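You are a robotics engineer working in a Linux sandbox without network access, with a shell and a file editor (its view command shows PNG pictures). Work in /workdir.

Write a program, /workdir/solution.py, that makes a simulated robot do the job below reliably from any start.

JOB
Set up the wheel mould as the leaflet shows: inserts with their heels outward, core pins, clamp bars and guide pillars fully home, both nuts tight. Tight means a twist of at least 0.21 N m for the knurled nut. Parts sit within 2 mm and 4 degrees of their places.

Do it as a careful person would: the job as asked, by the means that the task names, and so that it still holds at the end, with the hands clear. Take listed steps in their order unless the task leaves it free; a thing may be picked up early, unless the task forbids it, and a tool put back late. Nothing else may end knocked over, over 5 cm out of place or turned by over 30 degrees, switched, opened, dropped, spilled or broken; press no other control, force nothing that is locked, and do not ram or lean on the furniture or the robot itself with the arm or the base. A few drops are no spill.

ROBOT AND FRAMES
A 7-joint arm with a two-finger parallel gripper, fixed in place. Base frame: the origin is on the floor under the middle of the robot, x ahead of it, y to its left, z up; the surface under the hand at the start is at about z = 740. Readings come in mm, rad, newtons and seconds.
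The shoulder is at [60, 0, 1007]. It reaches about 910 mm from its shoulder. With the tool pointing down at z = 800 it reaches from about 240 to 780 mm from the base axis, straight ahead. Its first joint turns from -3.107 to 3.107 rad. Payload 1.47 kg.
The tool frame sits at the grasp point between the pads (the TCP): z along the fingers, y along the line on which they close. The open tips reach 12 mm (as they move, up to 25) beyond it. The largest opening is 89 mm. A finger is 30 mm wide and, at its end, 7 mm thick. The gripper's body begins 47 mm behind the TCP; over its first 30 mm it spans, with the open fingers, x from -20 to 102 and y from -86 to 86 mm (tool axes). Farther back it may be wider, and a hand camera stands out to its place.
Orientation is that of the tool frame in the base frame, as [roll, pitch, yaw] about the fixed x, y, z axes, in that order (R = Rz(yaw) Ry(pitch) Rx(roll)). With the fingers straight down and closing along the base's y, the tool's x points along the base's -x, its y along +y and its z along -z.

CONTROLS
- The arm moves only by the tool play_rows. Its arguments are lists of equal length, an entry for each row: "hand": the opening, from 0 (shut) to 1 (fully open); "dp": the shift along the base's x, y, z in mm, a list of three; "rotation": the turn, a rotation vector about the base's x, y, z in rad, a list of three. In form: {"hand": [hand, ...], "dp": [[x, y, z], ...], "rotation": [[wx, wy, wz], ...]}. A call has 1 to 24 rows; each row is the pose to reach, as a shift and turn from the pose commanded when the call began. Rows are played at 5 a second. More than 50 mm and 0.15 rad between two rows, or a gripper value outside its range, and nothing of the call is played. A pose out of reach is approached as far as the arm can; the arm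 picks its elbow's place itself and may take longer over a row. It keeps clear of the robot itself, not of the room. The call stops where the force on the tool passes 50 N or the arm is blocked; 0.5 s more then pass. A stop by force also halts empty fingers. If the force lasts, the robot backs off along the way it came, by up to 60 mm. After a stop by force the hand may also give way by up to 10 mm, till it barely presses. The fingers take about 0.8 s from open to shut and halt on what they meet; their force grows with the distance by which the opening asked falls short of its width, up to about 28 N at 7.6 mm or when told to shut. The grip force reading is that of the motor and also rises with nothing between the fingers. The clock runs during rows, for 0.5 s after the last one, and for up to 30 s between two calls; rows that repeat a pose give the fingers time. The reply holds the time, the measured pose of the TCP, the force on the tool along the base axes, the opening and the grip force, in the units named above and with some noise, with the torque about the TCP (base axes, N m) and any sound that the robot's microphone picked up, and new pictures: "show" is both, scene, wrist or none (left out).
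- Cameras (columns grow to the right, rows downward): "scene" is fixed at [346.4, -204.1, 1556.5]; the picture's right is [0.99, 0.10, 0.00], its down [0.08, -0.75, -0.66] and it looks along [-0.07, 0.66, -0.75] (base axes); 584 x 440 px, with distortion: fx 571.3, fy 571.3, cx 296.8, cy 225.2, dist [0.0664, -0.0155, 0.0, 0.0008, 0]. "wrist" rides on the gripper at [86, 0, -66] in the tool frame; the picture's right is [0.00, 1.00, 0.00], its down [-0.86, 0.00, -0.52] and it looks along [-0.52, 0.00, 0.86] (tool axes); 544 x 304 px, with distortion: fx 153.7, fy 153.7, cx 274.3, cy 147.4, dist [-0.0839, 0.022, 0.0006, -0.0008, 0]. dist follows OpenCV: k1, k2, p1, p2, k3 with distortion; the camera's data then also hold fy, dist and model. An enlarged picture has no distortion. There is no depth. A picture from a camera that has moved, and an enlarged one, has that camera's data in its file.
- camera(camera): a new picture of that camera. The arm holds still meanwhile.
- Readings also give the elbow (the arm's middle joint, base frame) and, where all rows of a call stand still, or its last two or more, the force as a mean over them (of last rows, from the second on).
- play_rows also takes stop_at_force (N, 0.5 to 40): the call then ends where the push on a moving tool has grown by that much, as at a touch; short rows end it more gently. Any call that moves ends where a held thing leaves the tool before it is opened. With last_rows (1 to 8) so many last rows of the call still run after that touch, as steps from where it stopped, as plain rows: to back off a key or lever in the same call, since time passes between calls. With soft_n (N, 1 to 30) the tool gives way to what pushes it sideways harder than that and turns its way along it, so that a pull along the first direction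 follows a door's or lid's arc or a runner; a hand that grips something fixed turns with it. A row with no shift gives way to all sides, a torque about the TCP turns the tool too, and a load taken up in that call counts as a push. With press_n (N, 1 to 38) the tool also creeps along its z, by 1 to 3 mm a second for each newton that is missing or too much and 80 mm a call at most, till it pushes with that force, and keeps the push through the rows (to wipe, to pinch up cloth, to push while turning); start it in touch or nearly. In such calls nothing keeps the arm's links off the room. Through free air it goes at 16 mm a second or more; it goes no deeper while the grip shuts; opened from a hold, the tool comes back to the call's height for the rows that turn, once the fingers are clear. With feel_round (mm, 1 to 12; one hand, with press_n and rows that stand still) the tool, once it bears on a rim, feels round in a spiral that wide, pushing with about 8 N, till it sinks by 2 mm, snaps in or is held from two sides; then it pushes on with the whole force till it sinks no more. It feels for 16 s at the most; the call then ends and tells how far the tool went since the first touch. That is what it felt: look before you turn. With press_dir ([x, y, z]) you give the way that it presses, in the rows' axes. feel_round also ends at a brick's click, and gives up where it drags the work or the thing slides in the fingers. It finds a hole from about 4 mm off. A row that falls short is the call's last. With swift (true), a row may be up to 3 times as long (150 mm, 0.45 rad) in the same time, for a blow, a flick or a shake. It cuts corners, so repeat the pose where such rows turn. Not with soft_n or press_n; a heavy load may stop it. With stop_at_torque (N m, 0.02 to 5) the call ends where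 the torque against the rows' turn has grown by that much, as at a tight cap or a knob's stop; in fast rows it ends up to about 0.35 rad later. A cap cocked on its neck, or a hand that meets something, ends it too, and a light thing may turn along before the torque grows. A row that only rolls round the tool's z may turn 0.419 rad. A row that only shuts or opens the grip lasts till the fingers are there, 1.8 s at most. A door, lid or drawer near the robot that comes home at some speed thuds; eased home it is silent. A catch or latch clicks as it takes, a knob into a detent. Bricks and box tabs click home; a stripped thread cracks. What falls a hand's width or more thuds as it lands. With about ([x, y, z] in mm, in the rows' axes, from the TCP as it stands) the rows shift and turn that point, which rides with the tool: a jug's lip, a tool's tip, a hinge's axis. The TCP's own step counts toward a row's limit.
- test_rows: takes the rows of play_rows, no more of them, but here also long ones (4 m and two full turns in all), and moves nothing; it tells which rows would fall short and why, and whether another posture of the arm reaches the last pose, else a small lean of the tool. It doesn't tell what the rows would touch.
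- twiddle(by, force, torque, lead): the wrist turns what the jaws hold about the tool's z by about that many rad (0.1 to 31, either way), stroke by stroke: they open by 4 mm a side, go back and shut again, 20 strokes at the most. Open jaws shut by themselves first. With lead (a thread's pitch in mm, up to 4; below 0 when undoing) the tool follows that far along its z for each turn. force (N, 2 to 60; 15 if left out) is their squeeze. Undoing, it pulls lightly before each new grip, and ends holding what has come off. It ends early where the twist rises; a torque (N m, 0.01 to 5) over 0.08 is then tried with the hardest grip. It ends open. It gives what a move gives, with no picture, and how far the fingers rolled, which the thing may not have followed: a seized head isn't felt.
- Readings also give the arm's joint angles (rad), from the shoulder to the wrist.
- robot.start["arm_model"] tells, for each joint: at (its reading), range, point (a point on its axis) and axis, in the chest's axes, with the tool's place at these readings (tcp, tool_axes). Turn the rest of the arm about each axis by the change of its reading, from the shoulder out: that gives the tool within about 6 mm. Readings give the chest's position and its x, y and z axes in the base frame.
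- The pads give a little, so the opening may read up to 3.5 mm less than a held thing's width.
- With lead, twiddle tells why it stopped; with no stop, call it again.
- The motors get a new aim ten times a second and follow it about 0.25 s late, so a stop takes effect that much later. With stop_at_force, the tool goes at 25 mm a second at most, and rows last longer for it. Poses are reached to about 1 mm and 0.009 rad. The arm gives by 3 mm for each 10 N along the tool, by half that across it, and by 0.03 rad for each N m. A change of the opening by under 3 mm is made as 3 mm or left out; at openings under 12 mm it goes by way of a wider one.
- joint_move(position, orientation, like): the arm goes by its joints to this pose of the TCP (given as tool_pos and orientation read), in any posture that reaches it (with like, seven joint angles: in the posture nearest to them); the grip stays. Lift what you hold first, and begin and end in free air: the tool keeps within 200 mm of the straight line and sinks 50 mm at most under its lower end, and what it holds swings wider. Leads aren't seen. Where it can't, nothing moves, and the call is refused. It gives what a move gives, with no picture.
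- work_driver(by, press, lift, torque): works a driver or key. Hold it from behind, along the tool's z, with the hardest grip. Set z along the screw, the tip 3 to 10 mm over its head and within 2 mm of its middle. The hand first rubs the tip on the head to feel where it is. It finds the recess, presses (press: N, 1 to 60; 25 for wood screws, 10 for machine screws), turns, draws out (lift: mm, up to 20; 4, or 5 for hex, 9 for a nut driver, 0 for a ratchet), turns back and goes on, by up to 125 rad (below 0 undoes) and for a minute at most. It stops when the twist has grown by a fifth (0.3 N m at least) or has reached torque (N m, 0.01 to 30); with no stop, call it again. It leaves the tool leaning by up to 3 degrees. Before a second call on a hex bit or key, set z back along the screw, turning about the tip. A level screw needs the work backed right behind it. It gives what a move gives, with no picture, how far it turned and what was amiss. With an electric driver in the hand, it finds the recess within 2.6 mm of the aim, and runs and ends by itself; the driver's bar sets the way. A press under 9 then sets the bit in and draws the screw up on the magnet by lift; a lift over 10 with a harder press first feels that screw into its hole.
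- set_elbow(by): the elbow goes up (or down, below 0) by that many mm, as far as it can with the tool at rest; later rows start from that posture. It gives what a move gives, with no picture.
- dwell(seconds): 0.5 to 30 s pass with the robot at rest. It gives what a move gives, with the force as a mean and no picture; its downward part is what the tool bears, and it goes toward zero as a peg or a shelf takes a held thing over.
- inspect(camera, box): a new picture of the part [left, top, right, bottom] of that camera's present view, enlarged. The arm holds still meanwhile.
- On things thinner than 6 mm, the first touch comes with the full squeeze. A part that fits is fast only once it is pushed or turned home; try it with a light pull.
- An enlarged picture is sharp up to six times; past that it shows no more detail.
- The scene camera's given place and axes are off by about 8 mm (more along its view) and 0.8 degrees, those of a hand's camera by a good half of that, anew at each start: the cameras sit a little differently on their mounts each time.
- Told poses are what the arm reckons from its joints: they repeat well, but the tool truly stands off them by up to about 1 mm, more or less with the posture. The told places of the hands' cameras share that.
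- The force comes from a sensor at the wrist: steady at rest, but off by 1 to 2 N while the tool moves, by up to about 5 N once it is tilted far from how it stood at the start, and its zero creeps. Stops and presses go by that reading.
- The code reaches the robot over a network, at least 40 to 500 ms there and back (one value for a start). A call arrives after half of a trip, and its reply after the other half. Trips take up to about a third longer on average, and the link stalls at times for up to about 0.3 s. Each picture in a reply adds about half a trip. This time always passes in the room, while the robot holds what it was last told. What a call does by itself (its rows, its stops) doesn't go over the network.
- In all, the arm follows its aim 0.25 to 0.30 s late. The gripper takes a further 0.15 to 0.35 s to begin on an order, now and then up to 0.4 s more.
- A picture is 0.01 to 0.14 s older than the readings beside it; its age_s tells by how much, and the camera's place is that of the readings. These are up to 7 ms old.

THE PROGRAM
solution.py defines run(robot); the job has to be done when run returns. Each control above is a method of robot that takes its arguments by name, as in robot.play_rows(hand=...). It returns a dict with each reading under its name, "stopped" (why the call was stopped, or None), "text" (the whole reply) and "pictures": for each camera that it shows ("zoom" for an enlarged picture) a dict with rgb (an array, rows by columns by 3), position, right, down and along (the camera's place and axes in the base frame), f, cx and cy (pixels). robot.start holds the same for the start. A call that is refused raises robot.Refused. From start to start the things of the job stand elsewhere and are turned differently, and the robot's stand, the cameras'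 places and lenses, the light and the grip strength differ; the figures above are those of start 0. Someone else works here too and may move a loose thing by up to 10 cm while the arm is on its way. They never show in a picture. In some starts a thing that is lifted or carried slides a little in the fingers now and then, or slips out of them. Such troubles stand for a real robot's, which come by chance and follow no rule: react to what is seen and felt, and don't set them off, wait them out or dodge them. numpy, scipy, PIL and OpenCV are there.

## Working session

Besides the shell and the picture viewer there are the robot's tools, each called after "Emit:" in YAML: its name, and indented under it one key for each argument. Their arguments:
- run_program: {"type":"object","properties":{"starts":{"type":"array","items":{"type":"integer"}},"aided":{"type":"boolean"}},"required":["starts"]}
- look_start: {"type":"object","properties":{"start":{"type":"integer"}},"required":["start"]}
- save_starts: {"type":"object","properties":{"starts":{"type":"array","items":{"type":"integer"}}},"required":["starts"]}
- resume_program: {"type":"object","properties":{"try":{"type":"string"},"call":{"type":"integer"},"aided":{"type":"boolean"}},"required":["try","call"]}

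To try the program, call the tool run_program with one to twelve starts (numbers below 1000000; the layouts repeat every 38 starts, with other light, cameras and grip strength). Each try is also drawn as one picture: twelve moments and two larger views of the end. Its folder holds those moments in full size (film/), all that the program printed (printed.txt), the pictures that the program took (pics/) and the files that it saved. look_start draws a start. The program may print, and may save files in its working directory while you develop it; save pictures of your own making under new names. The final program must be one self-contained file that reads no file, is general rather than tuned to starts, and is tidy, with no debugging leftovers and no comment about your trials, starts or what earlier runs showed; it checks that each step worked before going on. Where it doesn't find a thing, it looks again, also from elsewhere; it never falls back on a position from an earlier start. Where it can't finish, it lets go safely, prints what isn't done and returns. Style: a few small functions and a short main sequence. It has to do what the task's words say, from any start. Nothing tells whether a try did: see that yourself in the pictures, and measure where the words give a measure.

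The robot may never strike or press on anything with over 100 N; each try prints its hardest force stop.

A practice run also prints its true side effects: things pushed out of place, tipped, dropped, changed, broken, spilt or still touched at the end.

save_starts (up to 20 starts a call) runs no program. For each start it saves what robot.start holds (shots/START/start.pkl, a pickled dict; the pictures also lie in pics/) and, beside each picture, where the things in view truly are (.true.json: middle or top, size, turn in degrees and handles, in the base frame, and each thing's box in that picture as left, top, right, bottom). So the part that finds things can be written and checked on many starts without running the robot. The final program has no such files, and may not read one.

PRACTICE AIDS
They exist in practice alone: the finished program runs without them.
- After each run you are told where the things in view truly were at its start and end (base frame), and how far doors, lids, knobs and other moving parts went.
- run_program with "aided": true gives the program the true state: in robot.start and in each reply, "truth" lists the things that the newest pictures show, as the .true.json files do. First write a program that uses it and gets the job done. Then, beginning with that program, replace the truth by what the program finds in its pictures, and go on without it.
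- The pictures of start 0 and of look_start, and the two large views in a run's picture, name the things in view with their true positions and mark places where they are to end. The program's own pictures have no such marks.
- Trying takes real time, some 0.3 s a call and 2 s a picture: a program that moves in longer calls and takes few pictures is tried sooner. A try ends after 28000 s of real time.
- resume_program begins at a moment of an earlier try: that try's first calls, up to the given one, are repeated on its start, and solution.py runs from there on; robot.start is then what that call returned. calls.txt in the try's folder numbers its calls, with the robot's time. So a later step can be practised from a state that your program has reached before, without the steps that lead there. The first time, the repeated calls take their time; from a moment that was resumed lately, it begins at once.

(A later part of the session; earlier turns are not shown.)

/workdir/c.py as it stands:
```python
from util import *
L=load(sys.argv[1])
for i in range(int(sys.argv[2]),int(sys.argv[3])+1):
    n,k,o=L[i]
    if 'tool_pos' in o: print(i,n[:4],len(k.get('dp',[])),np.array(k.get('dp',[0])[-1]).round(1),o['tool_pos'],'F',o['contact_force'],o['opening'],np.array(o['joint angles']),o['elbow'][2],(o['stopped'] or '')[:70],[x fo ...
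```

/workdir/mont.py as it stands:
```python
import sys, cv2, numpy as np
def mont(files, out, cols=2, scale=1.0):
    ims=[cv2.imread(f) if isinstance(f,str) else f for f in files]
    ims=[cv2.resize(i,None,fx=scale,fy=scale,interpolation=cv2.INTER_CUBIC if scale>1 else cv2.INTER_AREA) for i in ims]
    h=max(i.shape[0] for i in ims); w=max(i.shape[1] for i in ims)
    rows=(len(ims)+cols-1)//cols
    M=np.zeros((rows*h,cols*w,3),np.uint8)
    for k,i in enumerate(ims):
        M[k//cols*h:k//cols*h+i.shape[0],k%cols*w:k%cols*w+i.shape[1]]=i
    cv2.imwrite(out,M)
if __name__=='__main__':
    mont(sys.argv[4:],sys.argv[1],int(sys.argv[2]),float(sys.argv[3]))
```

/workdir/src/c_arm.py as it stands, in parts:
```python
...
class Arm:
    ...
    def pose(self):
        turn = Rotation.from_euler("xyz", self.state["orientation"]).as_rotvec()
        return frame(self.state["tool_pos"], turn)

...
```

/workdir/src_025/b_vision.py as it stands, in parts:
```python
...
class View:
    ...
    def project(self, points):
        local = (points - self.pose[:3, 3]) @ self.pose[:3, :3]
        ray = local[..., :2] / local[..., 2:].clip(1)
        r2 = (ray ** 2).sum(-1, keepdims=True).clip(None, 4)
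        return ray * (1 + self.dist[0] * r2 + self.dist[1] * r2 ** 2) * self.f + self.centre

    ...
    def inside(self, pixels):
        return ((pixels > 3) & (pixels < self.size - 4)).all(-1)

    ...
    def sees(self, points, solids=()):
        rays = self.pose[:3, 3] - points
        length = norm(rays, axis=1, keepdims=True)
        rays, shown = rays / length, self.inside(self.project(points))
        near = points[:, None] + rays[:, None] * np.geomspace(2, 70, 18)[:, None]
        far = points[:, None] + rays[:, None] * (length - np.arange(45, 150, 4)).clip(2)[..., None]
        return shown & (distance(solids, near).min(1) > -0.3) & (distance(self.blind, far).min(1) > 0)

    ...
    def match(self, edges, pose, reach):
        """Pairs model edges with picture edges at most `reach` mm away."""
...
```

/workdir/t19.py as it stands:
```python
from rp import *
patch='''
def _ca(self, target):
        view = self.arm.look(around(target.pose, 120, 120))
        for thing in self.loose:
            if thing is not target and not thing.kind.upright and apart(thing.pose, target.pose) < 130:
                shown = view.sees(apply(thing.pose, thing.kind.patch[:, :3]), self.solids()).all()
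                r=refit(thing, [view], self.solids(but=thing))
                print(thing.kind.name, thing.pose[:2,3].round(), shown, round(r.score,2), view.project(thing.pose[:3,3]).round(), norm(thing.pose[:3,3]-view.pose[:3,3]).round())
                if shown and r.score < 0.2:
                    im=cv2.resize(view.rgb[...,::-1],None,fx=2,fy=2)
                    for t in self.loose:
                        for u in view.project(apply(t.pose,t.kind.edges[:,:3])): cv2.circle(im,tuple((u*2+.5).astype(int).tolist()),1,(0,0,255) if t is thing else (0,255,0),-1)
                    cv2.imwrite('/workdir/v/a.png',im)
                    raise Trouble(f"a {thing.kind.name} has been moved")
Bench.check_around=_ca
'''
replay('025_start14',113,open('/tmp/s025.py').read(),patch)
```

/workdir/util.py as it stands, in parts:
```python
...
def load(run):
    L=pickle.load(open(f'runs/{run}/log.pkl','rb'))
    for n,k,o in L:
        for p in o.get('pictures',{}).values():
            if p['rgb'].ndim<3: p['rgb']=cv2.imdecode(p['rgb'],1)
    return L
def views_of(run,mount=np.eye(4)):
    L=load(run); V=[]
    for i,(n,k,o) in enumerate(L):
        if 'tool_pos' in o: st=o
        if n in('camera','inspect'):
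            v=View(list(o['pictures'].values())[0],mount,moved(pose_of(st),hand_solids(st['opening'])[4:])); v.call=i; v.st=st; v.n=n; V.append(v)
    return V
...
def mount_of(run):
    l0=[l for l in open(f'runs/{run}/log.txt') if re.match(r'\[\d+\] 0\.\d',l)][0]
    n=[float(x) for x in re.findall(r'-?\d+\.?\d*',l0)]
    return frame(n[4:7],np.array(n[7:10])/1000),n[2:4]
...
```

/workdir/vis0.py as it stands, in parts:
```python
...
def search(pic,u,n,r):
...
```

Emit:
run_program:
  starts: [90,93,94,95,114,115,116,117,118,119]

```text
start 90: the program ran to its end; ended at 1240 s after 560 calls; force stops 0; side effects: none; picture: runs/027_start90/film.png
truly, at the start (base frame, mm): cavity insert middle [151.0, 645.0, 753.0], turned -90.0 degrees; core pin middle [349.0, 348.0, 755.0], turned -52.0 degrees; cavity insert middle [88.0, 592.0, 753.0], turned -168.0 degrees; core pin middle [628.0, 434.0, 755.0], turned 179.0 degrees; cavity insert middle [303.0, 681.0, 753.0], turned -140.0 degrees; core pin middle [176.0, 491.0, 755.0], turned 55.0 degrees; cavity insert middle [525.0, 569.0, 753.0], turned -31.0 degrees; core pin middle [310.0, 327.0, 755.0], turned 78.0 degrees; clamp bar middle [249.0, 659.0, 746.0], turned -131.0 degrees; guide pillar middle [218.0, 549.0, 775.0], turned -68.0 degrees; clamp bar middle [430.0, 269.0, 746.0], turned 50.0 degrees; guide pillar middle [177.0, 572.0, 775.0], turned -47.0 degrees; knurled nut middle [280.0, 447.0, 747.0], turned 132.0 degrees; knurled nut middle [511.0, 279.0, 747.0], turned -144.0 degrees; mould bolster middle [394.0, 493.0, 767.0], turned -45.0 degrees; red tape gun middle [-54.0, 772.0, 769.0], turned -25.0 degrees
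truly, at the end (base frame, mm): cavity insert middle [390.0, 449.0, 767.0], turned -45.0 degrees; core pin middle [390.0, 526.0, 775.0], turned -97.0 degrees; cavity insert middle [428.0, 487.0, 767.0], turned -45.0 degrees; core pin middle [388.0, 451.0, 775.0], turned -107.0 degrees; cavity insert middle [388.0, 528.0, 767.0], turned 135.0 degrees; core pin middle [344.0, 517.0, 783.0], turned 3.0 degrees; cavity insert middle [349.0, 489.0, 767.0], turned 135.0 degrees; core pin middle [426.0, 489.0, 775.0], turned 123.0 degrees; clamp bar middle [249.0, 659.0, 746.0], turned -131.0 degrees; guide pillar middle [218.0, 549.0, 775.0], turned -68.0 degrees; clamp bar middle [430.0, 269.0, 746.0], turned 50.0 degrees; guide pillar middle [177.0, 572.0, 775.0], turned -47.0 degrees; knurled nut middle [280.0, 447.0, 747.0], turned 132.0 degrees; knurled nut middle [511.0, 279.0, 747.0], turned -144.0 degrees; mould bolster middle [394.0, 493.0, 767.0], turned -45.0 degrees; core pin holder middle [562.0, 371.0, 750.0], turned -45.0 degrees
Stopped, as no way was found to fit the core pin. Not fitted: 1 x core pin, 2 x clamp bar, 2 x knurled nut, 2 x guide pillar
real 1090 calls 561

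start 93: the program ran to its end; ended at 1055 s after 522 calls; force stops 0; side effects: none; picture: runs/027_start93/film.png
truly, at the start (base frame, mm): cavity insert middle [19.0, 628.0, 753.0], turned -61.0 degrees; core pin middle [291.0, 722.0, 755.0], turned 61.0 degrees; cavity insert middle [206.0, 707.0, 753.0], turned 67.0 degrees; core pin middle [375.0, 397.0, 755.0], turned -35.0 degrees; cavity insert middle [97.0, 491.0, 753.0], turned -27.0 degrees; core pin middle [321.0, 435.0, 755.0], turned -121.0 degrees; cavity insert middle [160.0, 798.0, 753.0], turned 63.0 degrees; core pin middle [406.0, 382.0, 755.0], turned -126.0 degrees; clamp bar middle [159.0, 581.0, 746.0], turned 134.0 degrees; guide pillar middle [190.0, 553.0, 775.0], turned -29.0 degrees; clamp bar middle [268.0, 380.0, 746.0], turned 157.0 degrees; guide pillar middle [55.0, 703.0, 775.0], turned -34.0 degrees; knurled nut middle [535.0, 377.0, 747.0], turned -55.0 degrees; knurled nut middle [482.0, 342.0, 747.0], turned -89.0 degrees; mould bolster middle [323.0, 564.0, 767.0], turned -45.0 degrees
truly, at the end (base frame, mm): cavity insert middle [319.0, 519.0, 767.0], turned -45.0 degrees; core pin middle [281.0, 558.0, 775.0], turned 16.0 degrees; cavity insert middle [279.0, 560.0, 767.0], turned 135.0 degrees; core pin middle [317.0, 522.0, 775.0], turned 40.0 degrees; cavity insert middle [357.0, 557.0, 767.0], turned -45.0 degrees; core pin middle [319.0, 596.0, 775.0], turned -46.0 degrees; cavity insert middle [317.0, 598.0, 767.0], turned 135.0 degrees; core pin middle [355.0, 560.0, 775.0], turned 9.0 degrees; clamp bar middle [358.0, 519.0, 774.0], turned -45.0 degrees; guide pillar middle [409.0, 530.0, 779.0], turned -103.0 degrees; clamp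 bar middle [278.0, 599.0, 774.0], turned 135.0 degrees; guide pillar middle [227.0, 588.0, 779.0], turned -109.0 degrees; knurled nut middle [276.0, 601.0, 787.0], turned -5.0 degrees; knurled nut middle [360.0, 516.0, 787.0], turned -158.0 degrees; mould bolster middle [323.0, 564.0, 767.0], turned -45.0 degrees; core pin holder middle [491.0, 442.0, 750.0], turned -45.0 degrees
The wheel mould is set up.
real 825 calls 523

start 94: the program ran to its end; ended at 1227 s after 577 calls; force stops 0; side effects: none; picture: runs/027_start94/film.png
truly, at the start (base frame, mm): cavity insert middle [226.0, 763.0, 753.0], turned 52.0 degrees; core pin middle [465.0, 296.0, 755.0], turned 118.0 degrees; cavity insert middle [201.0, 560.0, 753.0], turned 17.0 degrees; core pin middle [427.0, 172.0, 755.0], turned -73.0 degrees; cavity insert middle [225.0, 391.0, 753.0], turned -89.0 degrees; core pin middle [393.0, 305.0, 755.0], turned 81.0 degrees; cavity insert middle [99.0, 464.0, 753.0], turned 19.0 degrees; core pin middle [327.0, 273.0, 755.0], turned 128.0 degrees; clamp bar middle [145.0, 636.0, 746.0], turned -50.0 degrees; guide pillar middle [162.0, 408.0, 775.0], turned -7.0 degrees; clamp bar middle [258.0, 326.0, 746.0], turned 121.0 degrees; guide pillar middle [139.0, 571.0, 775.0], turned -50.0 degrees; knurled nut middle [497.0, 221.0, 747.0], turned 66.0 degrees; knurled nut middle [438.0, 240.0, 747.0], turned 83.0 degrees; mould bolster middle [359.0, 458.0, 767.0], turned -45.0 degrees
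truly, at the end (base frame, mm): cavity insert middle [393.0, 451.0, 767.0], turned -45.0 degrees; core pin middle [354.0, 491.0, 775.0], turned -167.0 degrees; cavity insert middle [314.0, 454.0, 767.0], turned 135.0 degrees; core pin middle [352.0, 415.0, 775.0], turned 2.0 degrees; cavity insert middle [354.0, 413.0, 767.0], turned -45.0 degrees; core pin middle [391.0, 453.0, 775.0], turned 156.0 degrees; cavity insert middle [352.0, 492.0, 767.0], turned 135.0 degrees; core pin middle [316.0, 452.0, 775.0], turned 41.0 degrees; clamp bar middle [394.0, 412.0, 774.0], turned -45.0 degrees; guide pillar middle [262.0, 482.0, 779.0], turned 39.0 degrees; clamp bar middle [313.0, 493.0, 774.0], turned 135.0 degrees; guide pillar middle [445.0, 424.0, 779.0], turned -125.0 degrees; knurled nut middle [311.0, 495.0, 787.0], turned 28.0 degrees; knurled nut middle [396.0, 410.0, 787.0], turned 135.0 degrees; mould bolster middle [359.0, 458.0, 767.0], turned -45.0 degrees; core pin holder middle [527.0, 336.0, 750.0], turned -45.0 degrees
The wheel mould is set up.
real 954 calls 578

start 95: the program ran to its end; ended at 1051 s after 467 calls; force stops 0; side effects: none; picture: runs/027_start95/film.png
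truly, at the start (base frame, mm): cavity insert middle [235.0, 511.0, 753.0], turned -60.0 degrees; core pin middle [359.0, 245.0, 755.0], turned 68.0 degrees; cavity insert middle [452.0, 452.0, 753.0], turned 52.0 degrees; core pin middle [282.0, 289.0, 755.0], turned 169.0 degrees; cavity insert middle [216.0, 597.0, 753.0], turned 61.0 degrees; core pin middle [542.0, 179.0, 755.0], turned -39.0 degrees; cavity insert middle [157.0, 528.0, 753.0], turned -156.0 degrees; core pin middle [330.0, 539.0, 755.0], turned -115.0 degrees; clamp bar middle [150.0, 359.0, 746.0], turned 127.0 degrees; guide pillar middle [137.0, 446.0, 775.0], turned -77.0 degrees; clamp bar middle [400.0, 206.0, 746.0], turned -40.0 degrees; guide pillar middle [112.0, 557.0, 775.0], turned -68.0 degrees; knurled nut middle [456.0, 138.0, 747.0], turned -124.0 degrees; knurled nut middle [248.0, 258.0, 747.0], turned -11.0 degrees; core pin holder middle [527.0, 265.0, 750.0], turned -45.0 degrees; mould bolster middle [359.0, 387.0, 767.0], turned -45.0 degrees
truly, at the end (base frame, mm): cavity insert middle [354.0, 342.0, 767.0], turned -45.0 degrees; core pin middle [354.0, 420.0, 775.0], turned 22.0 degrees; cavity insert middle [314.0, 383.0, 767.0], turned 135.0 degrees; core pin middle [352.0, 344.0, 775.0], turned 124.0 degrees; cavity insert middle [352.0, 422.0, 767.0], turned 135.0 degrees; core pin middle [316.0, 381.0, 775.0], turned -55.0 degrees; cavity insert middle [393.0, 381.0, 767.0], turned -45.0 degrees; core pin middle [390.0, 383.0, 775.0], turned -69.0 degrees; clamp bar middle [313.0, 422.0, 774.0], turned 135.0 degrees; guide pillar middle [262.0, 411.0, 779.0], turned -32.0 degrees; clamp bar middle [394.0, 341.0, 774.0], turned -45.0 degrees; guide pillar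 middle [444.0, 353.0, 779.0], turned -173.0 degrees; knurled nut middle [311.0, 424.0, 787.0], turned -168.0 degrees; knurled nut middle [396.0, 340.0, 787.0], turned 10.0 degrees; mould bolster middle [359.0, 387.0, 767.0], turned -45.0 degrees; core pin holder middle [527.0, 265.0, 750.0], turned -45.0 degrees
The wheel mould is set up.
real 805 calls 468

start 114: the program ran to its end; ended at 1049 s after 449 calls; force stops 0; side effects: none; picture: runs/027_start114/film.png
truly, at the start (base frame, mm): cavity insert middle [216.0, 623.0, 753.0], turned -172.0 degrees; core pin middle [397.0, 193.0, 755.0], turned 119.0 degrees; cavity insert middle [179.0, 508.0, 753.0], turned 107.0 degrees; core pin middle [368.0, 271.0, 755.0], turned -170.0 degrees; cavity insert middle [135.0, 669.0, 753.0], turned -144.0 degrees; core pin middle [462.0, 200.0, 755.0], turned -81.0 degrees; cavity insert middle [59.0, 424.0, 753.0], turned 33.0 degrees; core pin middle [322.0, 164.0, 755.0], turned -140.0 degrees; clamp bar middle [125.0, 385.0, 746.0], turned 141.0 degrees; guide pillar middle [117.0, 471.0, 775.0], turned -82.0 degrees; clamp bar middle [231.0, 280.0, 746.0], turned 133.0 degrees; guide pillar middle [13.0, 466.0, 775.0], turned -10.0 degrees; knurled nut middle [283.0, 213.0, 747.0], turned 117.0 degrees; knurled nut middle [583.0, 284.0, 747.0], turned 136.0 degrees; red tape gun middle [-125.0, 702.0, 769.0], turned -25.0 degrees; shipping label middle [14.0, 799.0, 815.0], turned -45.0 degrees
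truly, at the end (base frame, mm): cavity insert middle [357.0, 416.0, 767.0], turned -45.0 degrees; core pin middle [355.0, 418.0, 775.0], turned -165.0 degrees; cavity insert middle [279.0, 419.0, 767.0], turned 135.0 degrees; core pin middle [318.0, 455.0, 775.0], turned -94.0 degrees; cavity insert middle [319.0, 378.0, 767.0], turned -45.0 degrees; core pin middle [281.0, 417.0, 775.0], turned -96.0 degrees; cavity insert middle [316.0, 457.0, 767.0], turned 135.0 degrees; core pin middle [317.0, 380.0, 775.0], turned -64.0 degrees; clamp bar middle [358.0, 377.0, 774.0], turned -44.0 degrees; guide pillar middle [227.0, 446.0, 779.0], turned -157.0 degrees; clamp bar middle [277.0, 458.0, 774.0], turned 134.0 degrees; guide pillar middle [409.0, 388.0, 779.0], turned 5.0 degrees; knurled nut middle [276.0, 460.0, 787.0], turned 170.0 degrees; knurled nut middle [360.0, 375.0, 787.0], turned -171.0 degrees; mould bolster middle [323.0, 423.0, 767.0], turned -45.0 degrees; core pin holder middle [491.0, 301.0, 750.0], turned -45.0 degrees
The wheel mould is set up.
real 798 calls 450

start 115: the program ran to its end; ended at 1193 s after 595 calls; force stops 0; side effects: none; picture: runs/027_start115/film.png
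truly, at the start (base frame, mm): cavity insert middle [414.0, 243.0, 753.0], turned -178.0 degrees; core pin middle [585.0, 231.0, 755.0], turned -1.0 degrees; cavity insert middle [83.0, 534.0, 753.0], turned 118.0 degrees; core pin middle [563.0, 432.0, 755.0], turned 19.0 degrees; cavity insert middle [231.0, 648.0, 753.0], turned 157.0 degrees; core pin middle [515.0, 481.0, 755.0], turned -138.0 degrees; cavity insert middle [299.0, 532.0, 753.0], turned 58.0 degrees; core pin middle [546.0, 383.0, 755.0], turned 18.0 degrees; clamp bar middle [308.0, 285.0, 746.0], turned 7.0 degrees; guide pillar middle [191.0, 426.0, 775.0], turned -13.0 degrees; clamp bar middle [464.0, 150.0, 746.0], turned -3.0 degrees; guide pillar middle [122.0, 486.0, 775.0], turned -40.0 degrees; knurled nut middle [494.0, 254.0, 747.0], turned -109.0 degrees; knurled nut middle [715.0, 347.0, 747.0], turned -62.0 degrees; mould bolster middle [394.0, 423.0, 767.0], turned -45.0 degrees; core pin holder middle [562.0, 301.0, 750.0], turned -45.0 degrees
truly, at the end (base frame, mm): cavity insert middle [390.0, 378.0, 767.0], turned -45.0 degrees; core pin middle [390.0, 455.0, 775.0], turned -54.0 degrees; cavity insert middle [428.0, 416.0, 767.0], turned -45.0 degrees; core pin middle [426.0, 418.0, 775.0], turned 34.0 degrees; cavity insert middle [349.0, 419.0, 767.0], turned 135.0 degrees; core pin middle [388.0, 380.0, 775.0], turned 147.0 degrees; cavity insert middle [388.0, 457.0, 767.0], turned 135.0 degrees; core pin middle [351.0, 417.0, 775.0], turned -27.0 degrees; clamp bar middle [429.0, 377.0, 774.0], turned -45.0 degrees; guide pillar middle [298.0, 446.0, 779.0], turned 34.0 degrees; clamp bar middle [348.0, 458.0, 774.0], turned 135.0 degrees; guide pillar middle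 [480.0, 389.0, 779.0], turned -145.0 degrees; knurled nut middle [431.0, 375.0, 787.0], turned -61.0 degrees; knurled nut middle [346.0, 460.0, 787.0], turned 19.0 degrees; mould bolster middle [394.0, 423.0, 767.0], turned -45.0 degrees; core pin holder middle [562.0, 301.0, 750.0], turned -45.0 degrees
The wheel mould is set up.
real 994 calls 596

start 116: the program ran to its end; ended at 1419 s after 640 calls; force stops 0; side effects: none; picture: runs/027_start116/film.png
truly, at the start (base frame, mm): cavity insert middle [151.0, 477.0, 753.0], turned -149.0 degrees; core pin middle [267.0, 657.0, 755.0], turned 98.0 degrees; cavity insert middle [215.0, 762.0, 753.0], turned -28.0 degrees; core pin middle [646.0, 420.0, 755.0], turned -69.0 degrees; cavity insert middle [323.0, 734.0, 753.0], turned 120.0 degrees; core pin middle [570.0, 309.0, 755.0], turned 48.0 degrees; cavity insert middle [81.0, 562.0, 753.0], turned 12.0 degrees; core pin middle [608.0, 391.0, 755.0], turned -33.0 degrees; clamp bar middle [248.0, 463.0, 746.0], turned -138.0 degrees; guide pillar middle [155.0, 584.0, 775.0], turned -71.0 degrees; clamp bar middle [380.0, 337.0, 746.0], turned 111.0 degrees; guide pillar middle [88.0, 650.0, 775.0], turned -24.0 degrees; knurled nut middle [570.0, 487.0, 747.0], turned 149.0 degrees; knurled nut middle [406.0, 253.0, 747.0], turned 104.0 degrees
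truly, at the end (base frame, mm): cavity insert middle [352.0, 563.0, 767.0], turned 135.0 degrees; core pin middle [354.0, 561.0, 775.0], turned 143.0 degrees; cavity insert middle [354.0, 484.0, 767.0], turned -45.0 degrees; core pin middle [352.0, 486.0, 775.0], turned 6.0 degrees; cavity insert middle [393.0, 522.0, 767.0], turned -45.0 degrees; core pin middle [316.0, 523.0, 775.0], turned 32.0 degrees; cavity insert middle [314.0, 524.0, 767.0], turned 135.0 degrees; core pin middle [391.0, 524.0, 775.0], turned 43.0 degrees; clamp bar middle [394.0, 482.0, 774.0], turned -46.0 degrees; guide pillar middle [444.0, 494.0, 779.0], turned -143.0 degrees; clamp bar middle [313.0, 564.0, 774.0], turned 135.0 degrees; guide pillar middle [262.0, 552.0, 779.0], turned -99.0 degrees; knurled nut middle [396.0, 480.0, 787.0], turned 80.0 degrees; knurled nut middle [311.0, 566.0, 787.0], turned 63.0 degrees; mould bolster middle [359.0, 528.0, 767.0], turned -45.0 degrees; core pin holder middle [527.0, 407.0, 750.0], turned -45.0 degrees
The wheel mould is set up.
real 1186 calls 641

start 117: the program ran to its end; ended at 1125 s after 448 calls; force stops 0; side effects: none; picture: runs/027_start117/film.png
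truly, at the start (base frame, mm): cavity insert middle [315.0, 377.0, 753.0], turned 75.0 degrees; core pin middle [427.0, -176.0, 755.0], turned 177.0 degrees; cavity insert middle [436.0, 224.0, 753.0], turned 39.0 degrees; core pin middle [599.0, 178.0, 755.0], turned 43.0 degrees; cavity insert middle [556.0, 299.0, 753.0], turned -13.0 degrees; core pin middle [361.0, -45.0, 755.0], turned -179.0 degrees; cavity insert middle [297.0, 231.0, 753.0], turned 34.0 degrees; core pin middle [607.0, -72.0, 755.0], turned -116.0 degrees; clamp bar middle [333.0, -124.0, 746.0], turned 72.0 degrees; guide pillar middle [263.0, 172.0, 775.0], turned -88.0 degrees; clamp bar middle [318.0, 100.0, 746.0], turned -118.0 degrees; guide pillar middle [411.0, 298.0, 775.0], turned -89.0 degrees; knurled nut middle [373.0, 16.0, 747.0], turned 145.0 degrees; knurled nut middle [418.0, -101.0, 747.0], turned 80.0 degrees; mould bolster middle [478.0, 70.0, 767.0], turned -90.0 degrees; shipping label middle [525.0, 555.0, 815.0], turned -90.0 degrees
truly, at the end (base frame, mm): cavity insert middle [497.0, 99.0, 767.0], turned 90.0 degrees; core pin middle [497.0, 44.0, 775.0], turned -92.0 degrees; cavity insert middle [443.0, 41.0, 767.0], turned -90.0 degrees; core pin middle [497.0, 96.0, 775.0], turned -17.0 degrees; cavity insert middle [497.0, 41.0, 767.0], turned -90.0 degrees; core pin middle [443.0, 96.0, 775.0], turned 148.0 degrees; cavity insert middle [443.0, 99.0, 767.0], turned 90.0 degrees; core pin middle [443.0, 44.0, 775.0], turned 4.0 degrees; clamp bar middle [470.0, 127.0, 774.0], turned 90.0 degrees; guide pillar middle [514.0, -15.0, 779.0], turned -88.0 degrees; clamp bar middle [470.0, 13.0, 774.0], turned -90.0 degrees; guide pillar middle [426.0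, 155.0, 779.0], turned -59.0 degrees; knurled nut middle [470.0, 10.0, 787.0], turned -179.0 degrees; knurled nut middle [470.0, 130.0, 787.0], turned 153.0 degrees; mould bolster middle [477.0, 70.0, 767.0], turned -90.0 degrees; core pin holder middle [510.0, -135.0, 750.0], turned -90.0 degrees
The wheel mould is set up.
real 843 calls 449

start 118: the program ran to its end; ended at 1259 s after 506 calls; force stops 0; side effects: none; picture: runs/027_start118/film.png
truly, at the start (base frame, mm): cavity insert middle [227.0, 393.0, 753.0], turned -21.0 degrees; core pin middle [428.0, 307.0, 755.0], turned -156.0 degrees; cavity insert middle [-11.0, 575.0, 753.0], turned -8.0 degrees; core pin middle [435.0, 483.0, 755.0], turned -131.0 degrees; cavity insert middle [250.0, 782.0, 753.0], turned 32.0 degrees; core pin middle [470.0, 314.0, 755.0], turned -106.0 degrees; cavity insert middle [130.0, 464.0, 753.0], turned -27.0 degrees; core pin middle [402.0, 375.0, 755.0], turned 158.0 degrees; clamp bar middle [91.0, 701.0, 746.0], turned -160.0 degrees; guide pillar middle [102.0, 581.0, 775.0], turned -59.0 degrees; clamp bar middle [335.0, 321.0, 746.0], turned -42.0 degrees; guide pillar middle [124.0, 543.0, 775.0], turned -36.0 degrees; knurled nut middle [362.0, 222.0, 747.0], turned -117.0 degrees; knurled nut middle [567.0, 385.0, 747.0], turned -47.0 degrees; core pin holder middle [456.0, 407.0, 750.0], turned -45.0 degrees; mould bolster middle [288.0, 529.0, 767.0], turned -45.0 degrees
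truly, at the end (base frame, mm): cavity insert middle [243.0, 525.0, 767.0], turned 135.0 degrees; core pin middle [320.0, 524.0, 775.0], turned -81.0 degrees; cavity insert middle [284.0, 484.0, 767.0], turned -45.0 degrees; core pin middle [281.0, 486.0, 775.0], turned -52.0 degrees; cavity insert middle [281.0, 563.0, 767.0], turned 135.0 degrees; core pin middle [245.0, 523.0, 775.0], turned -120.0 degrees; cavity insert middle [322.0, 522.0, 767.0], turned -45.0 degrees; core pin middle [283.0, 560.0, 775.0], turned -127.0 degrees; clamp bar middle [242.0, 564.0, 774.0], turned 135.0 degrees; guide pillar middle [192.0, 553.0, 779.0], turned -15.0 degrees; clamp bar middle [323.0, 483.0, 774.0], turned -45.0 degrees; guide pillar middle [374.0, 494.0, 779.0], turned -21.0 degrees; knurled nut middle [240.0, 566.0, 787.0], turned -151.0 degrees; knurled nut middle [325.0, 481.0, 787.0], turned 36.0 degrees; mould bolster middle [288.0, 529.0, 767.0], turned -45.0 degrees; core pin holder middle [456.0, 407.0, 750.0], turned -45.0 degrees
The wheel mould is set up.
real 1022 calls 507

start 119: the program ran to its end; ended at 988 s after 480 calls; force stops 0; side effects: none; picture: runs/027_start119/film.png
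truly, at the start (base frame, mm): cavity insert middle [268.0, 293.0, 753.0], turned 27.0 degrees; core pin middle [583.0, 205.0, 755.0], turned 35.0 degrees; cavity insert middle [235.0, 521.0, 753.0], turned 25.0 degrees; core pin middle [405.0, 239.0, 755.0], turned -146.0 degrees; cavity insert middle [202.0, 377.0, 753.0], turned -113.0 degrees; core pin middle [666.0, 303.0, 755.0], turned -138.0 degrees; cavity insert middle [110.0, 546.0, 753.0], turned 101.0 degrees; core pin middle [265.0, 180.0, 755.0], turned -65.0 degrees; clamp bar middle [219.0, 252.0, 746.0], turned -140.0 degrees; guide pillar middle [122.0, 322.0, 775.0], turned -58.0 degrees; clamp bar middle [493.0, 155.0, 746.0], turned -101.0 degrees; guide pillar middle [221.0, 431.0, 775.0], turned -41.0 degrees; knurled nut middle [374.0, 164.0, 747.0], turned 23.0 degrees; knurled nut middle [696.0, 340.0, 747.0], turned -127.0 degrees; core pin holder middle [527.0, 265.0, 750.0], turned -45.0 degrees; mould bolster middle [359.0, 387.0, 767.0], turned -45.0 degrees
truly, at the end (base frame, mm): cavity insert middle [352.0, 421.0, 767.0], turned 135.0 degrees; core pin middle [354.0, 419.0, 775.0], turned 20.0 degrees; cavity insert middle [393.0, 381.0, 767.0], turned -45.0 degrees; core pin middle [352.0, 345.0, 775.0], turned -71.0 degrees; cavity insert middle [355.0, 343.0, 767.0], turned -45.0 degrees; core pin middle [390.0, 383.0, 775.0], turned -62.0 degrees; cavity insert middle [314.0, 383.0, 767.0], turned 135.0 degrees; core pin middle [316.0, 381.0, 775.0], turned -109.0 degrees; clamp bar middle [313.0, 423.0, 774.0], turned 135.0 degrees; guide pillar middle [262.0, 411.0, 779.0], turned -133.0 degrees; clamp bar middle [394.0, 341.0, 774.0], turned -45.0 degrees; guide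 pillar middle [444.0, 353.0, 779.0], turned -26.0 degrees; knurled nut middle [396.0, 340.0, 787.0], turned 74.0 degrees; knurled nut middle [311.0, 424.0, 787.0], turned -168.0 degrees; mould bolster middle [359.0, 387.0, 767.0], turned -45.0 degrees; core pin holder middle [527.0, 265.0, 750.0], turned -45.0 degrees
The wheel mould is set up.
real 771 calls 481
```

```bash
cd /workdir && for d in runs/027_start*; do echo "== $d"; grep -E "TROUBLE|SOUND|Trouble|Error|STOP" $d/log.txt | grep -v -E "twiddle the twist at|it sank and" | cut -c1-140 | head -8; done; grep -n "GRASP core pin" runs/027_start90/log.txt | cut -c1-100
```

```text
== runs/027_start114
== runs/027_start115
[50] STOP play_rows stopped in row 7: the held thing left the tool; the commanded pose is now the measured one
[50] TROUBLE the arm was stopped in row 7: the held thing left the tool 0.0
[207] TROUBLE the tumbled insert is not where it was 48.7
== runs/027_start116
[46] TROUBLE the insert is not where it was 42.0
[84] STOP play_rows stopped in row 3: the held thing left the tool; the commanded pose is now the measured one
[84] TROUBLE the arm was stopped in row 3: the held thing left the tool 0.0
[274] TROUBLE a guide pillar has been moved 20.8
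[592] STOP play_rows stopped in row 5: the held thing left the tool; the commanded pose is now the measured one
[592] TROUBLE the arm was stopped in row 5: the held thing left the tool 0.0
== runs/027_start117
== runs/027_start118
[143] TROUBLE the insert does not meet the bench where it should 36.0
== runs/027_start119
== runs/027_start90
[204] STOP play_rows stopped in row 11: the held thing left the tool; the commanded pose is now the measured one
[204] TROUBLE the arm was stopped in row 11: the held thing left the tool 0.0
[326] TROUBLE the core pin is out of reach 20.7
[349] TROUBLE no core pin is to be seen 20.7
[373] TROUBLE the core pin is not where it was 20.7
[399] TROUBLE the core pin is out of reach 88.3
[423] TROUBLE no core pin is to be seen 20.7
[445] TROUBLE no core pin is to be seen 20.7
== runs/027_start93
== runs/027_start94
[185] STOP play_rows stopped in row 5: the held thing left the tool; the commanded pose is now the measured one
[185] TROUBLE the arm was stopped in row 5: the held thing left the tool 0.0
[377] TROUBLE the fingers missed the clamp bar 31.9
== runs/027_start95
57:[195] GRASP core pin 17.98 True [175.26 490.72] -0.03 0.0 23.37
64:[229] GRASP core pin 17.95 True [349.28 347.64] -0.09 0.0 20.71
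74:[256] GRASP core pin 17.94 True [309.78 326.53] 0.13 0.0 57.11
84:[283] GRASP core pin 8.94 False [628.18 434.27] -0.13 0.2 36.67
90:[303] GRASP core pin 17.95 True [318.52 358.35] 0.1 0.0 53.37
```

View /workdir/runs/027_start90/film.png

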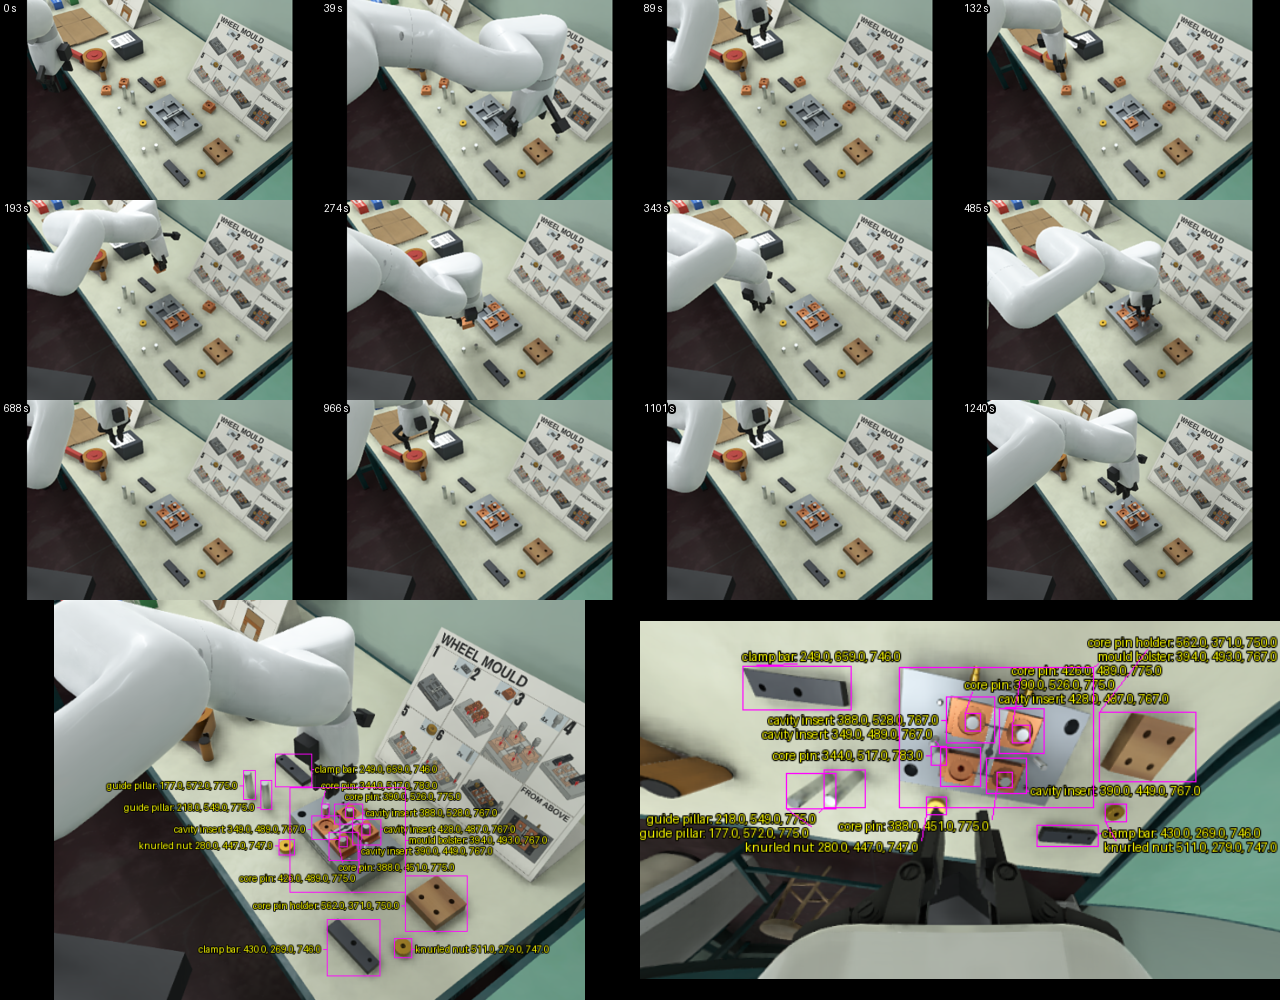

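```bash
cd /workdir && export OMP_NUM_THREADS=1; python3 c.py 027_start90 201 205 | cut -c1-110; echo; sed -n '/^\[195\]/,/^\[229\]/p' runs/027_start90/log.txt | cut -c1-150; echo; grep -E "TROUBLE|GRASP|aside|set |survey" runs/027_start94/log.txt | sed -n '/^\[17/,/^\[44/p' | cut -c1-130; echo;  grep -E "TROUBLE|GRASP tum|aside|set |survey" runs/027_start115/log.txt | cut -c1-130;  echo;  grep -B3 -A6 -E "TROUBLE" runs/027_start118/log.txt | cut -c1-130
cat > t21.py <<'E'
from util import *
run='027_start90'; m,_=mount_of(run); V=views_of(run,m)
p=np.array([344,517,783.]); cr=[]
for w in [v for v in V if v.n=='inspect' and 205<v.call<330]:
    u=w.project(p)
    if w.inside(u) and w.sees(p[None])[0]:
        s=w.f/norm(w.pose[:3,3]-p); r=int(32*s)
        im=cv2.copyMakeBorder(w.rgb[...,::-1],r,r,r,r,cv2.BORDER_CONSTANT); x,y=u.astype(int)
        c=cv2.resize(im[y:y+2*r,x:x+2*r],(240,240),interpolation=cv2.INTER_CUBIC); cv2.putText(c,f'{w.call} {s:.1f}',(2,14),0,.5,(0,255,255)); cr.append(c)
cr=cr[:15]; cr+=[cr[0]*0]*(-len(cr)%5)
cv2.imwrite('v/a.png',np.vstack([np.hstack(cr[i:i+5]) for i in range(0,len(cr),5)]))
E
python3 t21.py
```

```text
201 play 9 [ -0.1  -0.1 -19.7] [175.5, 490.0, 786.1] F [-0.3, -0.2, -0.2] 20.7 [ 1.    0.41  0.35  2.1  -0.22 
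202 play 2 [0. 0. 0.] [175.3, 490.2, 786.5] F [-0.5, -0.1, -0.4] 14.0 [ 1.    0.41  0.35  2.11 -0.22  0.66  0.
203 play 5 [ 0.   0.  84.1] [175.1, 489.7, 870.5] F [-0.5, -0.1, -0.5] 14.0 [ 0.96  0.24  0.4   2.06 -0.12  0.
204 play 14 [214.1  35.3   0. ] [374.6, 523.2, 870.7] F [-0.8, 0.0, -0.3] 0.0 [ 0.94  0.57  0.12  1.54 -0.08  
205 play 2 [0. 0. 0.] [374.8, 523.3, 870.6] F [-0.5, 0.1, -0.3] 0.0 [ 0.94  0.57  0.12  1.54 -0.08  1.04  0.98

[195] GRASP core pin 17.98 True [175.26 490.72] -0.03 0.0 23.37
[199] sight 0.97 [-0.08 -0.38] 0.0
[204] STOP play_rows stopped in row 11: the held thing left the tool; the commanded pose is now the measured one
[204] TROUBLE the arm was stopped in row 11: the held thing left the tool 0.0
[225] follow 0.94 [-0.47  0.68  0.03]
[225] survey 11 ['pin0.90', 'lar0.89', 'pin0.83', 'pin0.69']
[228] sight 1.0 [ 0.21 -0.05] 0.0
[229] GRASP core pin 17.95 True [349.28 347.64] -0.09 0.0 20.71

[177] GRASP core pin 17.99 True [326.8  272.34] -0.01 0.0 45.96
[185] TROUBLE the arm was stopped in row 5: the held thing left the tool 0.0
[208] survey 11 ['bar0.84', 'nut0.84', 'lar0.79', 'bar0.73']
[213] GRASP core pin 17.89 True [392.59 304.89] -0.22 0.0 12.57
[244] GRASP core pin 17.96 True [427.17 171.2 ] 0.09 0.0 33.05
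[275] GRASP core pin 17.95 True [465.42 295.77] -0.11 0.0 16.78
[304] GRASP fallen core pin 1.53 False [314.91 314.46] 0.64 0.2 4.84
[310] aside [-162.89 -105.68] 0.21 0.2
[315] set True 0.1
[324] GRASP fallen core pin 17.3 False [164.58 491.18] -1.41 0.96 14.03
[330] aside [ 126.97 -127.58] -0.71 0.61
[335] set True -1.09
[342] GRASP core pin 17.98 True [354.81 271.42] 0.04 0.0 50.78
[369] GRASP clamp bar 17.76 True [256.9  328.68] -0.47 0.0 31.79
[377] TROUBLE the fingers missed the clamp bar 31.9
[396] survey 7 ['nut0.84', 'bar0.84', 'lar0.82', 'bar0.80']
[400] GRASP clamp bar 17.95 True [298.41 287.59] -0.1 0.0 41.69
[431] GRASP clamp bar 17.63 True [146.78 634.  ] -0.74 0.0 15.49
[462] GRASP knurled nut 17.98 True [437.8  239.85] -0.04 0.0 18.21
[495] GRASP knurled nut 17.97 True [497.62 221.15] 0.06 0.0 43.59
[528] GRASP guide pillar 17.99 True [162.51 408.06] -0.02 0.0 74.92
[554] GRASP guide pillar 17.94 True [139.34 570.22] -0.12 0.0 86.58

[37] survey 15 ['pin0.87', 'ert0.84', 'lar0.84', 'nut0.74']
[50] TROUBLE the arm was stopped in row 7: the held thing left the tool 0.0
[76] survey 15 ['pin0.83', 'nut0.83', 'lar0.82', 'ert0.79']
[168] GRASP tumbled insert 2.94 False [203.68 462.09] 0.34 0.25 4.36
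[175] aside [-205.05  -35.45] -0.24 0.25
[180] set True 0.2
[187] GRASP tumbled insert 9.88 False [219.75 536.  ] -0.24 0.0 49.35
[194] aside [-183.87   42.35] -1.2 0.0
[200] set True 0.1
[207] TROUBLE the tumbled insert is not where it was 48.7
[226] survey 12 ['bar0.88', 'bar0.83', 'ert0.82', 'nut0.82']
[231] GRASP tumbled insert 17.39 False [291.55 576.29] -1.21 0.96 26.44
[238] aside [-205.05  -35.45] -0.75 0.61
[243] set True -1.37
[486] aside [ 198.   -113.11] 1.12 0.65
[493] set True 4.71

[137] aside [-211.75 -141.99] -1.11 0.65
[141] hand insert 0.99 [ 0.29  0.25 -0.19] [0.24 0.44 0.23] 36.0
[143] set True 14.22
[143] TROUBLE the insert does not meet the bench where it should 36.0
[144] aside [  78.14 -134.14] -1.13 0.65
[148] hand insert 0.95 [-0.03  0.32 -0.62] [0.64 1.22 0.38] 36.0
[150] set True 0.77
[166] elbow -0.76
[168] elbow -0.76
[174] follow 0.99 [-0.5   0.26 -0.3 ]
```

View /workdir/v/a.png

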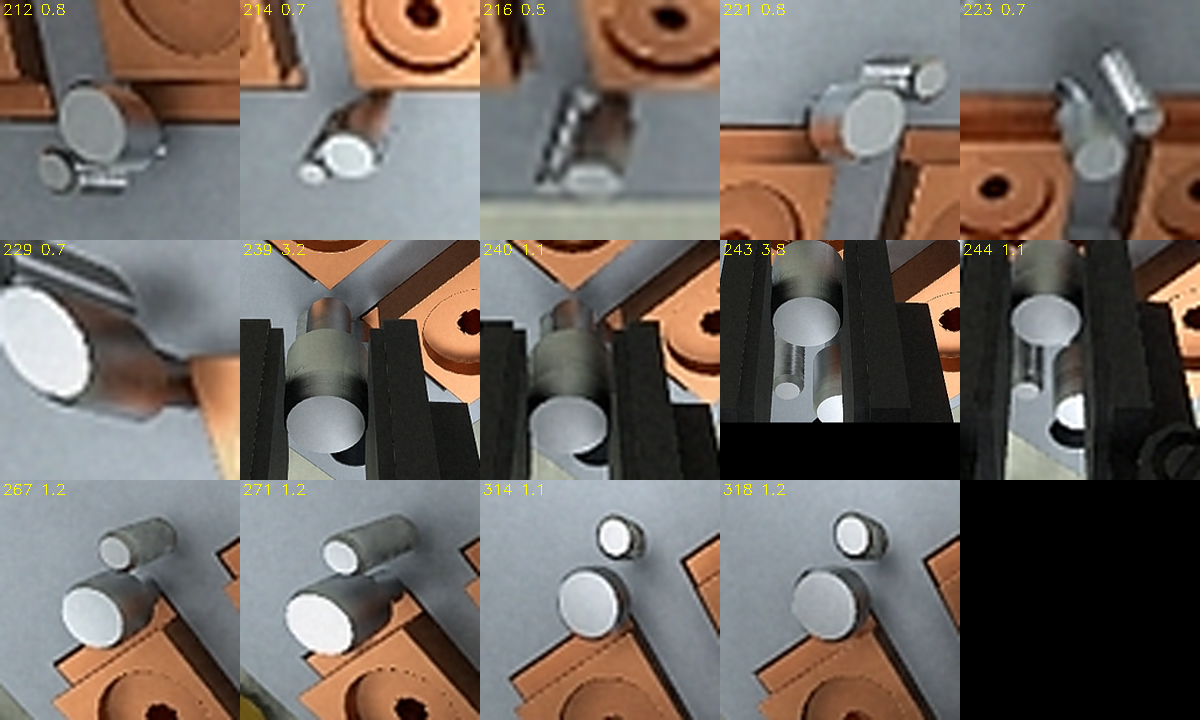

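```bash
cd /workdir && export OMP_NUM_THREADS=1; python3 c.py 027_start118 138 146 | cut -c1-210; grep -E "GRASP|survey|TROUBLE" runs/027_start116/log.txt | cut -c1-110 | sed -n 1,40p; cat > t22.py <<'E'
from util import *
import collections
for f in sorted(glob.glob('runs/0[12]*/log.txt')):
    run=f.split('/')[1]
    if run[:3] in('023','024','025','026'): continue
    ls=open(f).read().split('\n')
    for i,l in enumerate(ls):
        if 'STOP' in l and 'left the tool' in l:
            c=int(re.match(r'\[(\d+)\]',l).group(1)); g=[x for x in ls[:i] if 'GRASP' in x][-1]
            L=pickle.load(open(f'runs/{run}/log.pkl','rb')); b=np.array(mount_of(run)[1])
            print(run,re.search(r'GRASP ([a-z ]+)',g).group(1),'dp',np.round(L[c][1]['dp'][-1]),'at z',L[c][2]['tool_pos'][2],'from bolster',norm(np.array(L[c][2]['tool_pos'][:2])-b).round(),'done' if 'is set up' in open(f'runs/{run}/printed.txt').read() else 'FAIL')
E
python3 t22.py
```

```text
138 play 5 [ 0.  0. 84.] [240.6, 776.7, 858.6] F [-0.1, 0.3, -2.1] 36.0 [ 1.66  1.12 -0.46  0.91 -0.15  0.77  1.06] 1093.0  []
139 play 11 [-214.9 -207.1   -0. ] [26.3, 569.4, 858.4] F [-0.3, 0.3, -1.9] 36.0 [ 2.07  0.4  -0.29  1.98 -0.79  0.75  1.88] 1257.0  []
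140 play 4 [ -0.2   0.1 -54. ] [25.6, 569.3, 804.7] F [-0.1, 0.2, -2.0] 36.0 [ 1.96  0.5  -0.18  1.97 -0.91  0.69  2.01] 1239.0  []
142 play 3 [ -0.1   0.3 -16.4] [25.7, 569.4, 787.9] F [-0.2, 0.0, -2.0] 36.0 [ 1.97  0.54 -0.19  1.97 -0.94  0.67  2.06] 1231.9  []
143 play 14 [  0.   0. -22.] [25.8, 569.7, 788.4] F [-0.1, 0.0, -2.0] 36.0 [ 1.97  0.54 -0.19  1.96 -0.94  0.67  2.05] 1231.9 stopped in row 2: the arm was blocked (arm near the robot's body); the ['stops so fa
144 play 2 [0. 0. 0.] [25.8, 569.7, 788.3] F [-0.1, 0.0, -2.1] 36.0 [ 1.97  0.54 -0.19  1.96 -0.94  0.67  2.05] 1231.9  ['stops so far']
145 play 5 [ 0.   0.  70.1] [25.6, 569.4, 858.7] F [-0.1, 0.0, -2.3] 36.0 [ 1.95  0.39 -0.15  1.97 -0.86  0.78  1.92] 1258.1  ['stops so far']
146 play 11 [ 209.1 -196.1   -0.1] [234.3, 373.0, 857.5] F [0.1, 0.0, -2.4] 36.0 [ 1.71 -0.04 -0.33  2.51 -0.99  0.81  2.15] 1302.2  ['stops so far']
[38] survey 15 ['ert0.84', 'nut0.82', 'nut0.81', 'bar0.70']
[42] GRASP insert 17.58 True [153.82 478.74] -0.84 0.0 33.4
[46] TROUBLE the insert is not where it was 42.0
[67] survey 15 ['ert0.83', 'nut0.80', 'nut0.79', 'pin0.72']
[71] GRASP insert 17.33 True [ 78.11 562.03] -1.33 0.0 11.73
[84] TROUBLE the arm was stopped in row 3: the held thing left the tool 0.0
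[108] survey 14 ['nut0.78', 'lar0.74', 'ert0.73', 'lar0.73']
[123] GRASP insert 6.61 False [193.75 546.71] 0.76 0.0 8.99
[143] GRASP insert 17.27 True [484.87 314.53] 1.46 0.0 23.78
[171] GRASP insert 6.31 False [324.15 732.95] 0.88 0.65 23.09
[194] GRASP insert 17.44 True [313.94 383.47] 1.11 0.0 29.28
[226] GRASP insert 6.1 False [212.88 764.03] -0.3 0.35 52.21
[246] GRASP insert 17.53 True [483.56 314.47] 0.93 0.0 26.21
[274] TROUBLE a guide pillar has been moved 20.8
[293] survey 11 ['nut0.81', 'nut0.81', 'lar0.80', 'bar0.69']
[297] GRASP core pin 17.99 True [569.93 308.52] -0.02 0.0 41.26
[324] GRASP core pin 17.98 True [267.23 657.19] 0.04 0.0 28.15
[351] GRASP core pin 17.95 True [607.8  390.51] -0.1 0.0 12.19
[378] GRASP core pin 8.95 False [646.8  420.03] -0.1 0.2 51.94
[398] GRASP core pin 17.97 True [313.49 382.82] 0.06 0.0 32.13
[425] GRASP clamp bar 17.78 True [379.22 339.81] -0.44 0.0 34.91
[456] GRASP clamp bar 16.99 True [246.09 461.92] -2.01 0.0 22.06
[488] GRASP knurled nut 17.99 True [570.22 487.08] 0.02 0.0 25.63
[523] GRASP knurled nut 17.95 True [406.21 253.16] -0.11 0.0 77.43
[559] GRASP guide pillar 17.98 True [ 88.48 649.98] 0.04 0.0 48.11
[585] GRASP guide pillar 17.95 True [155.86 584.62] -0.1 0.0 53.75
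[592] TROUBLE the arm was stopped in row 5: the held thing left the tool 0.0
[613] survey 2 ['der0.93', 'lar0.93']
[617] GRASP guide pillar 17.95 True [157.07 585.09] -0.1 0.0 52.91
011_start2 insert  dp [  0.   0. 118.] at z 890.0 from bolster 208.0 FAIL
013_start15 insert  dp [ 0.  0. 84.] at z 864.4 from bolster 158.0 FAIL
017_start18 insert  dp [   8. -167.    0.] at z 861.4 from bolster 249.0 FAIL
018_start18 insert  dp [  0.   0. 104.] at z 883.4 from bolster 257.0 done
019_start49 insert  dp [ 0.  0. 84.] at z 863.3 from bolster 299.0 FAIL
021_start84 insert  dp [ 0.  0. 84.] at z 867.2 from bolster 360.0 FAIL
022_start84 guide pillar  dp [ 0.  0. 84.] at z 897.2 from bolster 187.0 done
022_start90 insert  dp [ 0.  0. 84.] at z 865.6 from bolster 155.0 FAIL
022_start90 clamp bar  dp [ 0.  0. 84.] at z 854.2 from bolster 223.0 FAIL
022_start90 knurled nut  dp [ 0.  0. 85.] at z 854.6 from bolster 117.0 FAIL
027_start115 insert  dp [ 265. -114.    0.] at z 864.4 from bolster 91.0 done
027_start116 insert  dp [  0.  -0. -34.] at z 829.4 from bolster 38.0 done
027_start116 guide pillar  dp [ 0.  0. 84.] at z 896.9 from bolster 207.0 done
027_start90 core pin  dp [214.  35.   0.] at z 870.7 from bolster 38.0 FAIL
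027_start94 core pin  dp [ 0.  0. 84.] at z 870.0 from bolster 182.0 done
```

```bash
cd /workdir && export OMP_NUM_THREADS=1 && sed -e "s#'025_start14',113,open('/tmp/s025.py')#'027_start116',274,open('/workdir/runs/027_start116/solution.py')#" t19.py > t23.py && time python3 t23.py 2>&1 | tail -5
```

```text
clamp bar [379. 340.] True 1.0 [144. 159.] 250.0
knurled nut [407. 253.] True 0.94 [194. 248.] 273.0
pin holder [527. 407.] True 0.83 [171. 155.] 249.0
core pin [608. 392.] True 1.0 [206.  98.] 208.0
guide pillar [622. 417.] True 0.0 [166.  64.] 175.0
real	2m48.776s
user	2m37.449s
sys	0m4.115s
```

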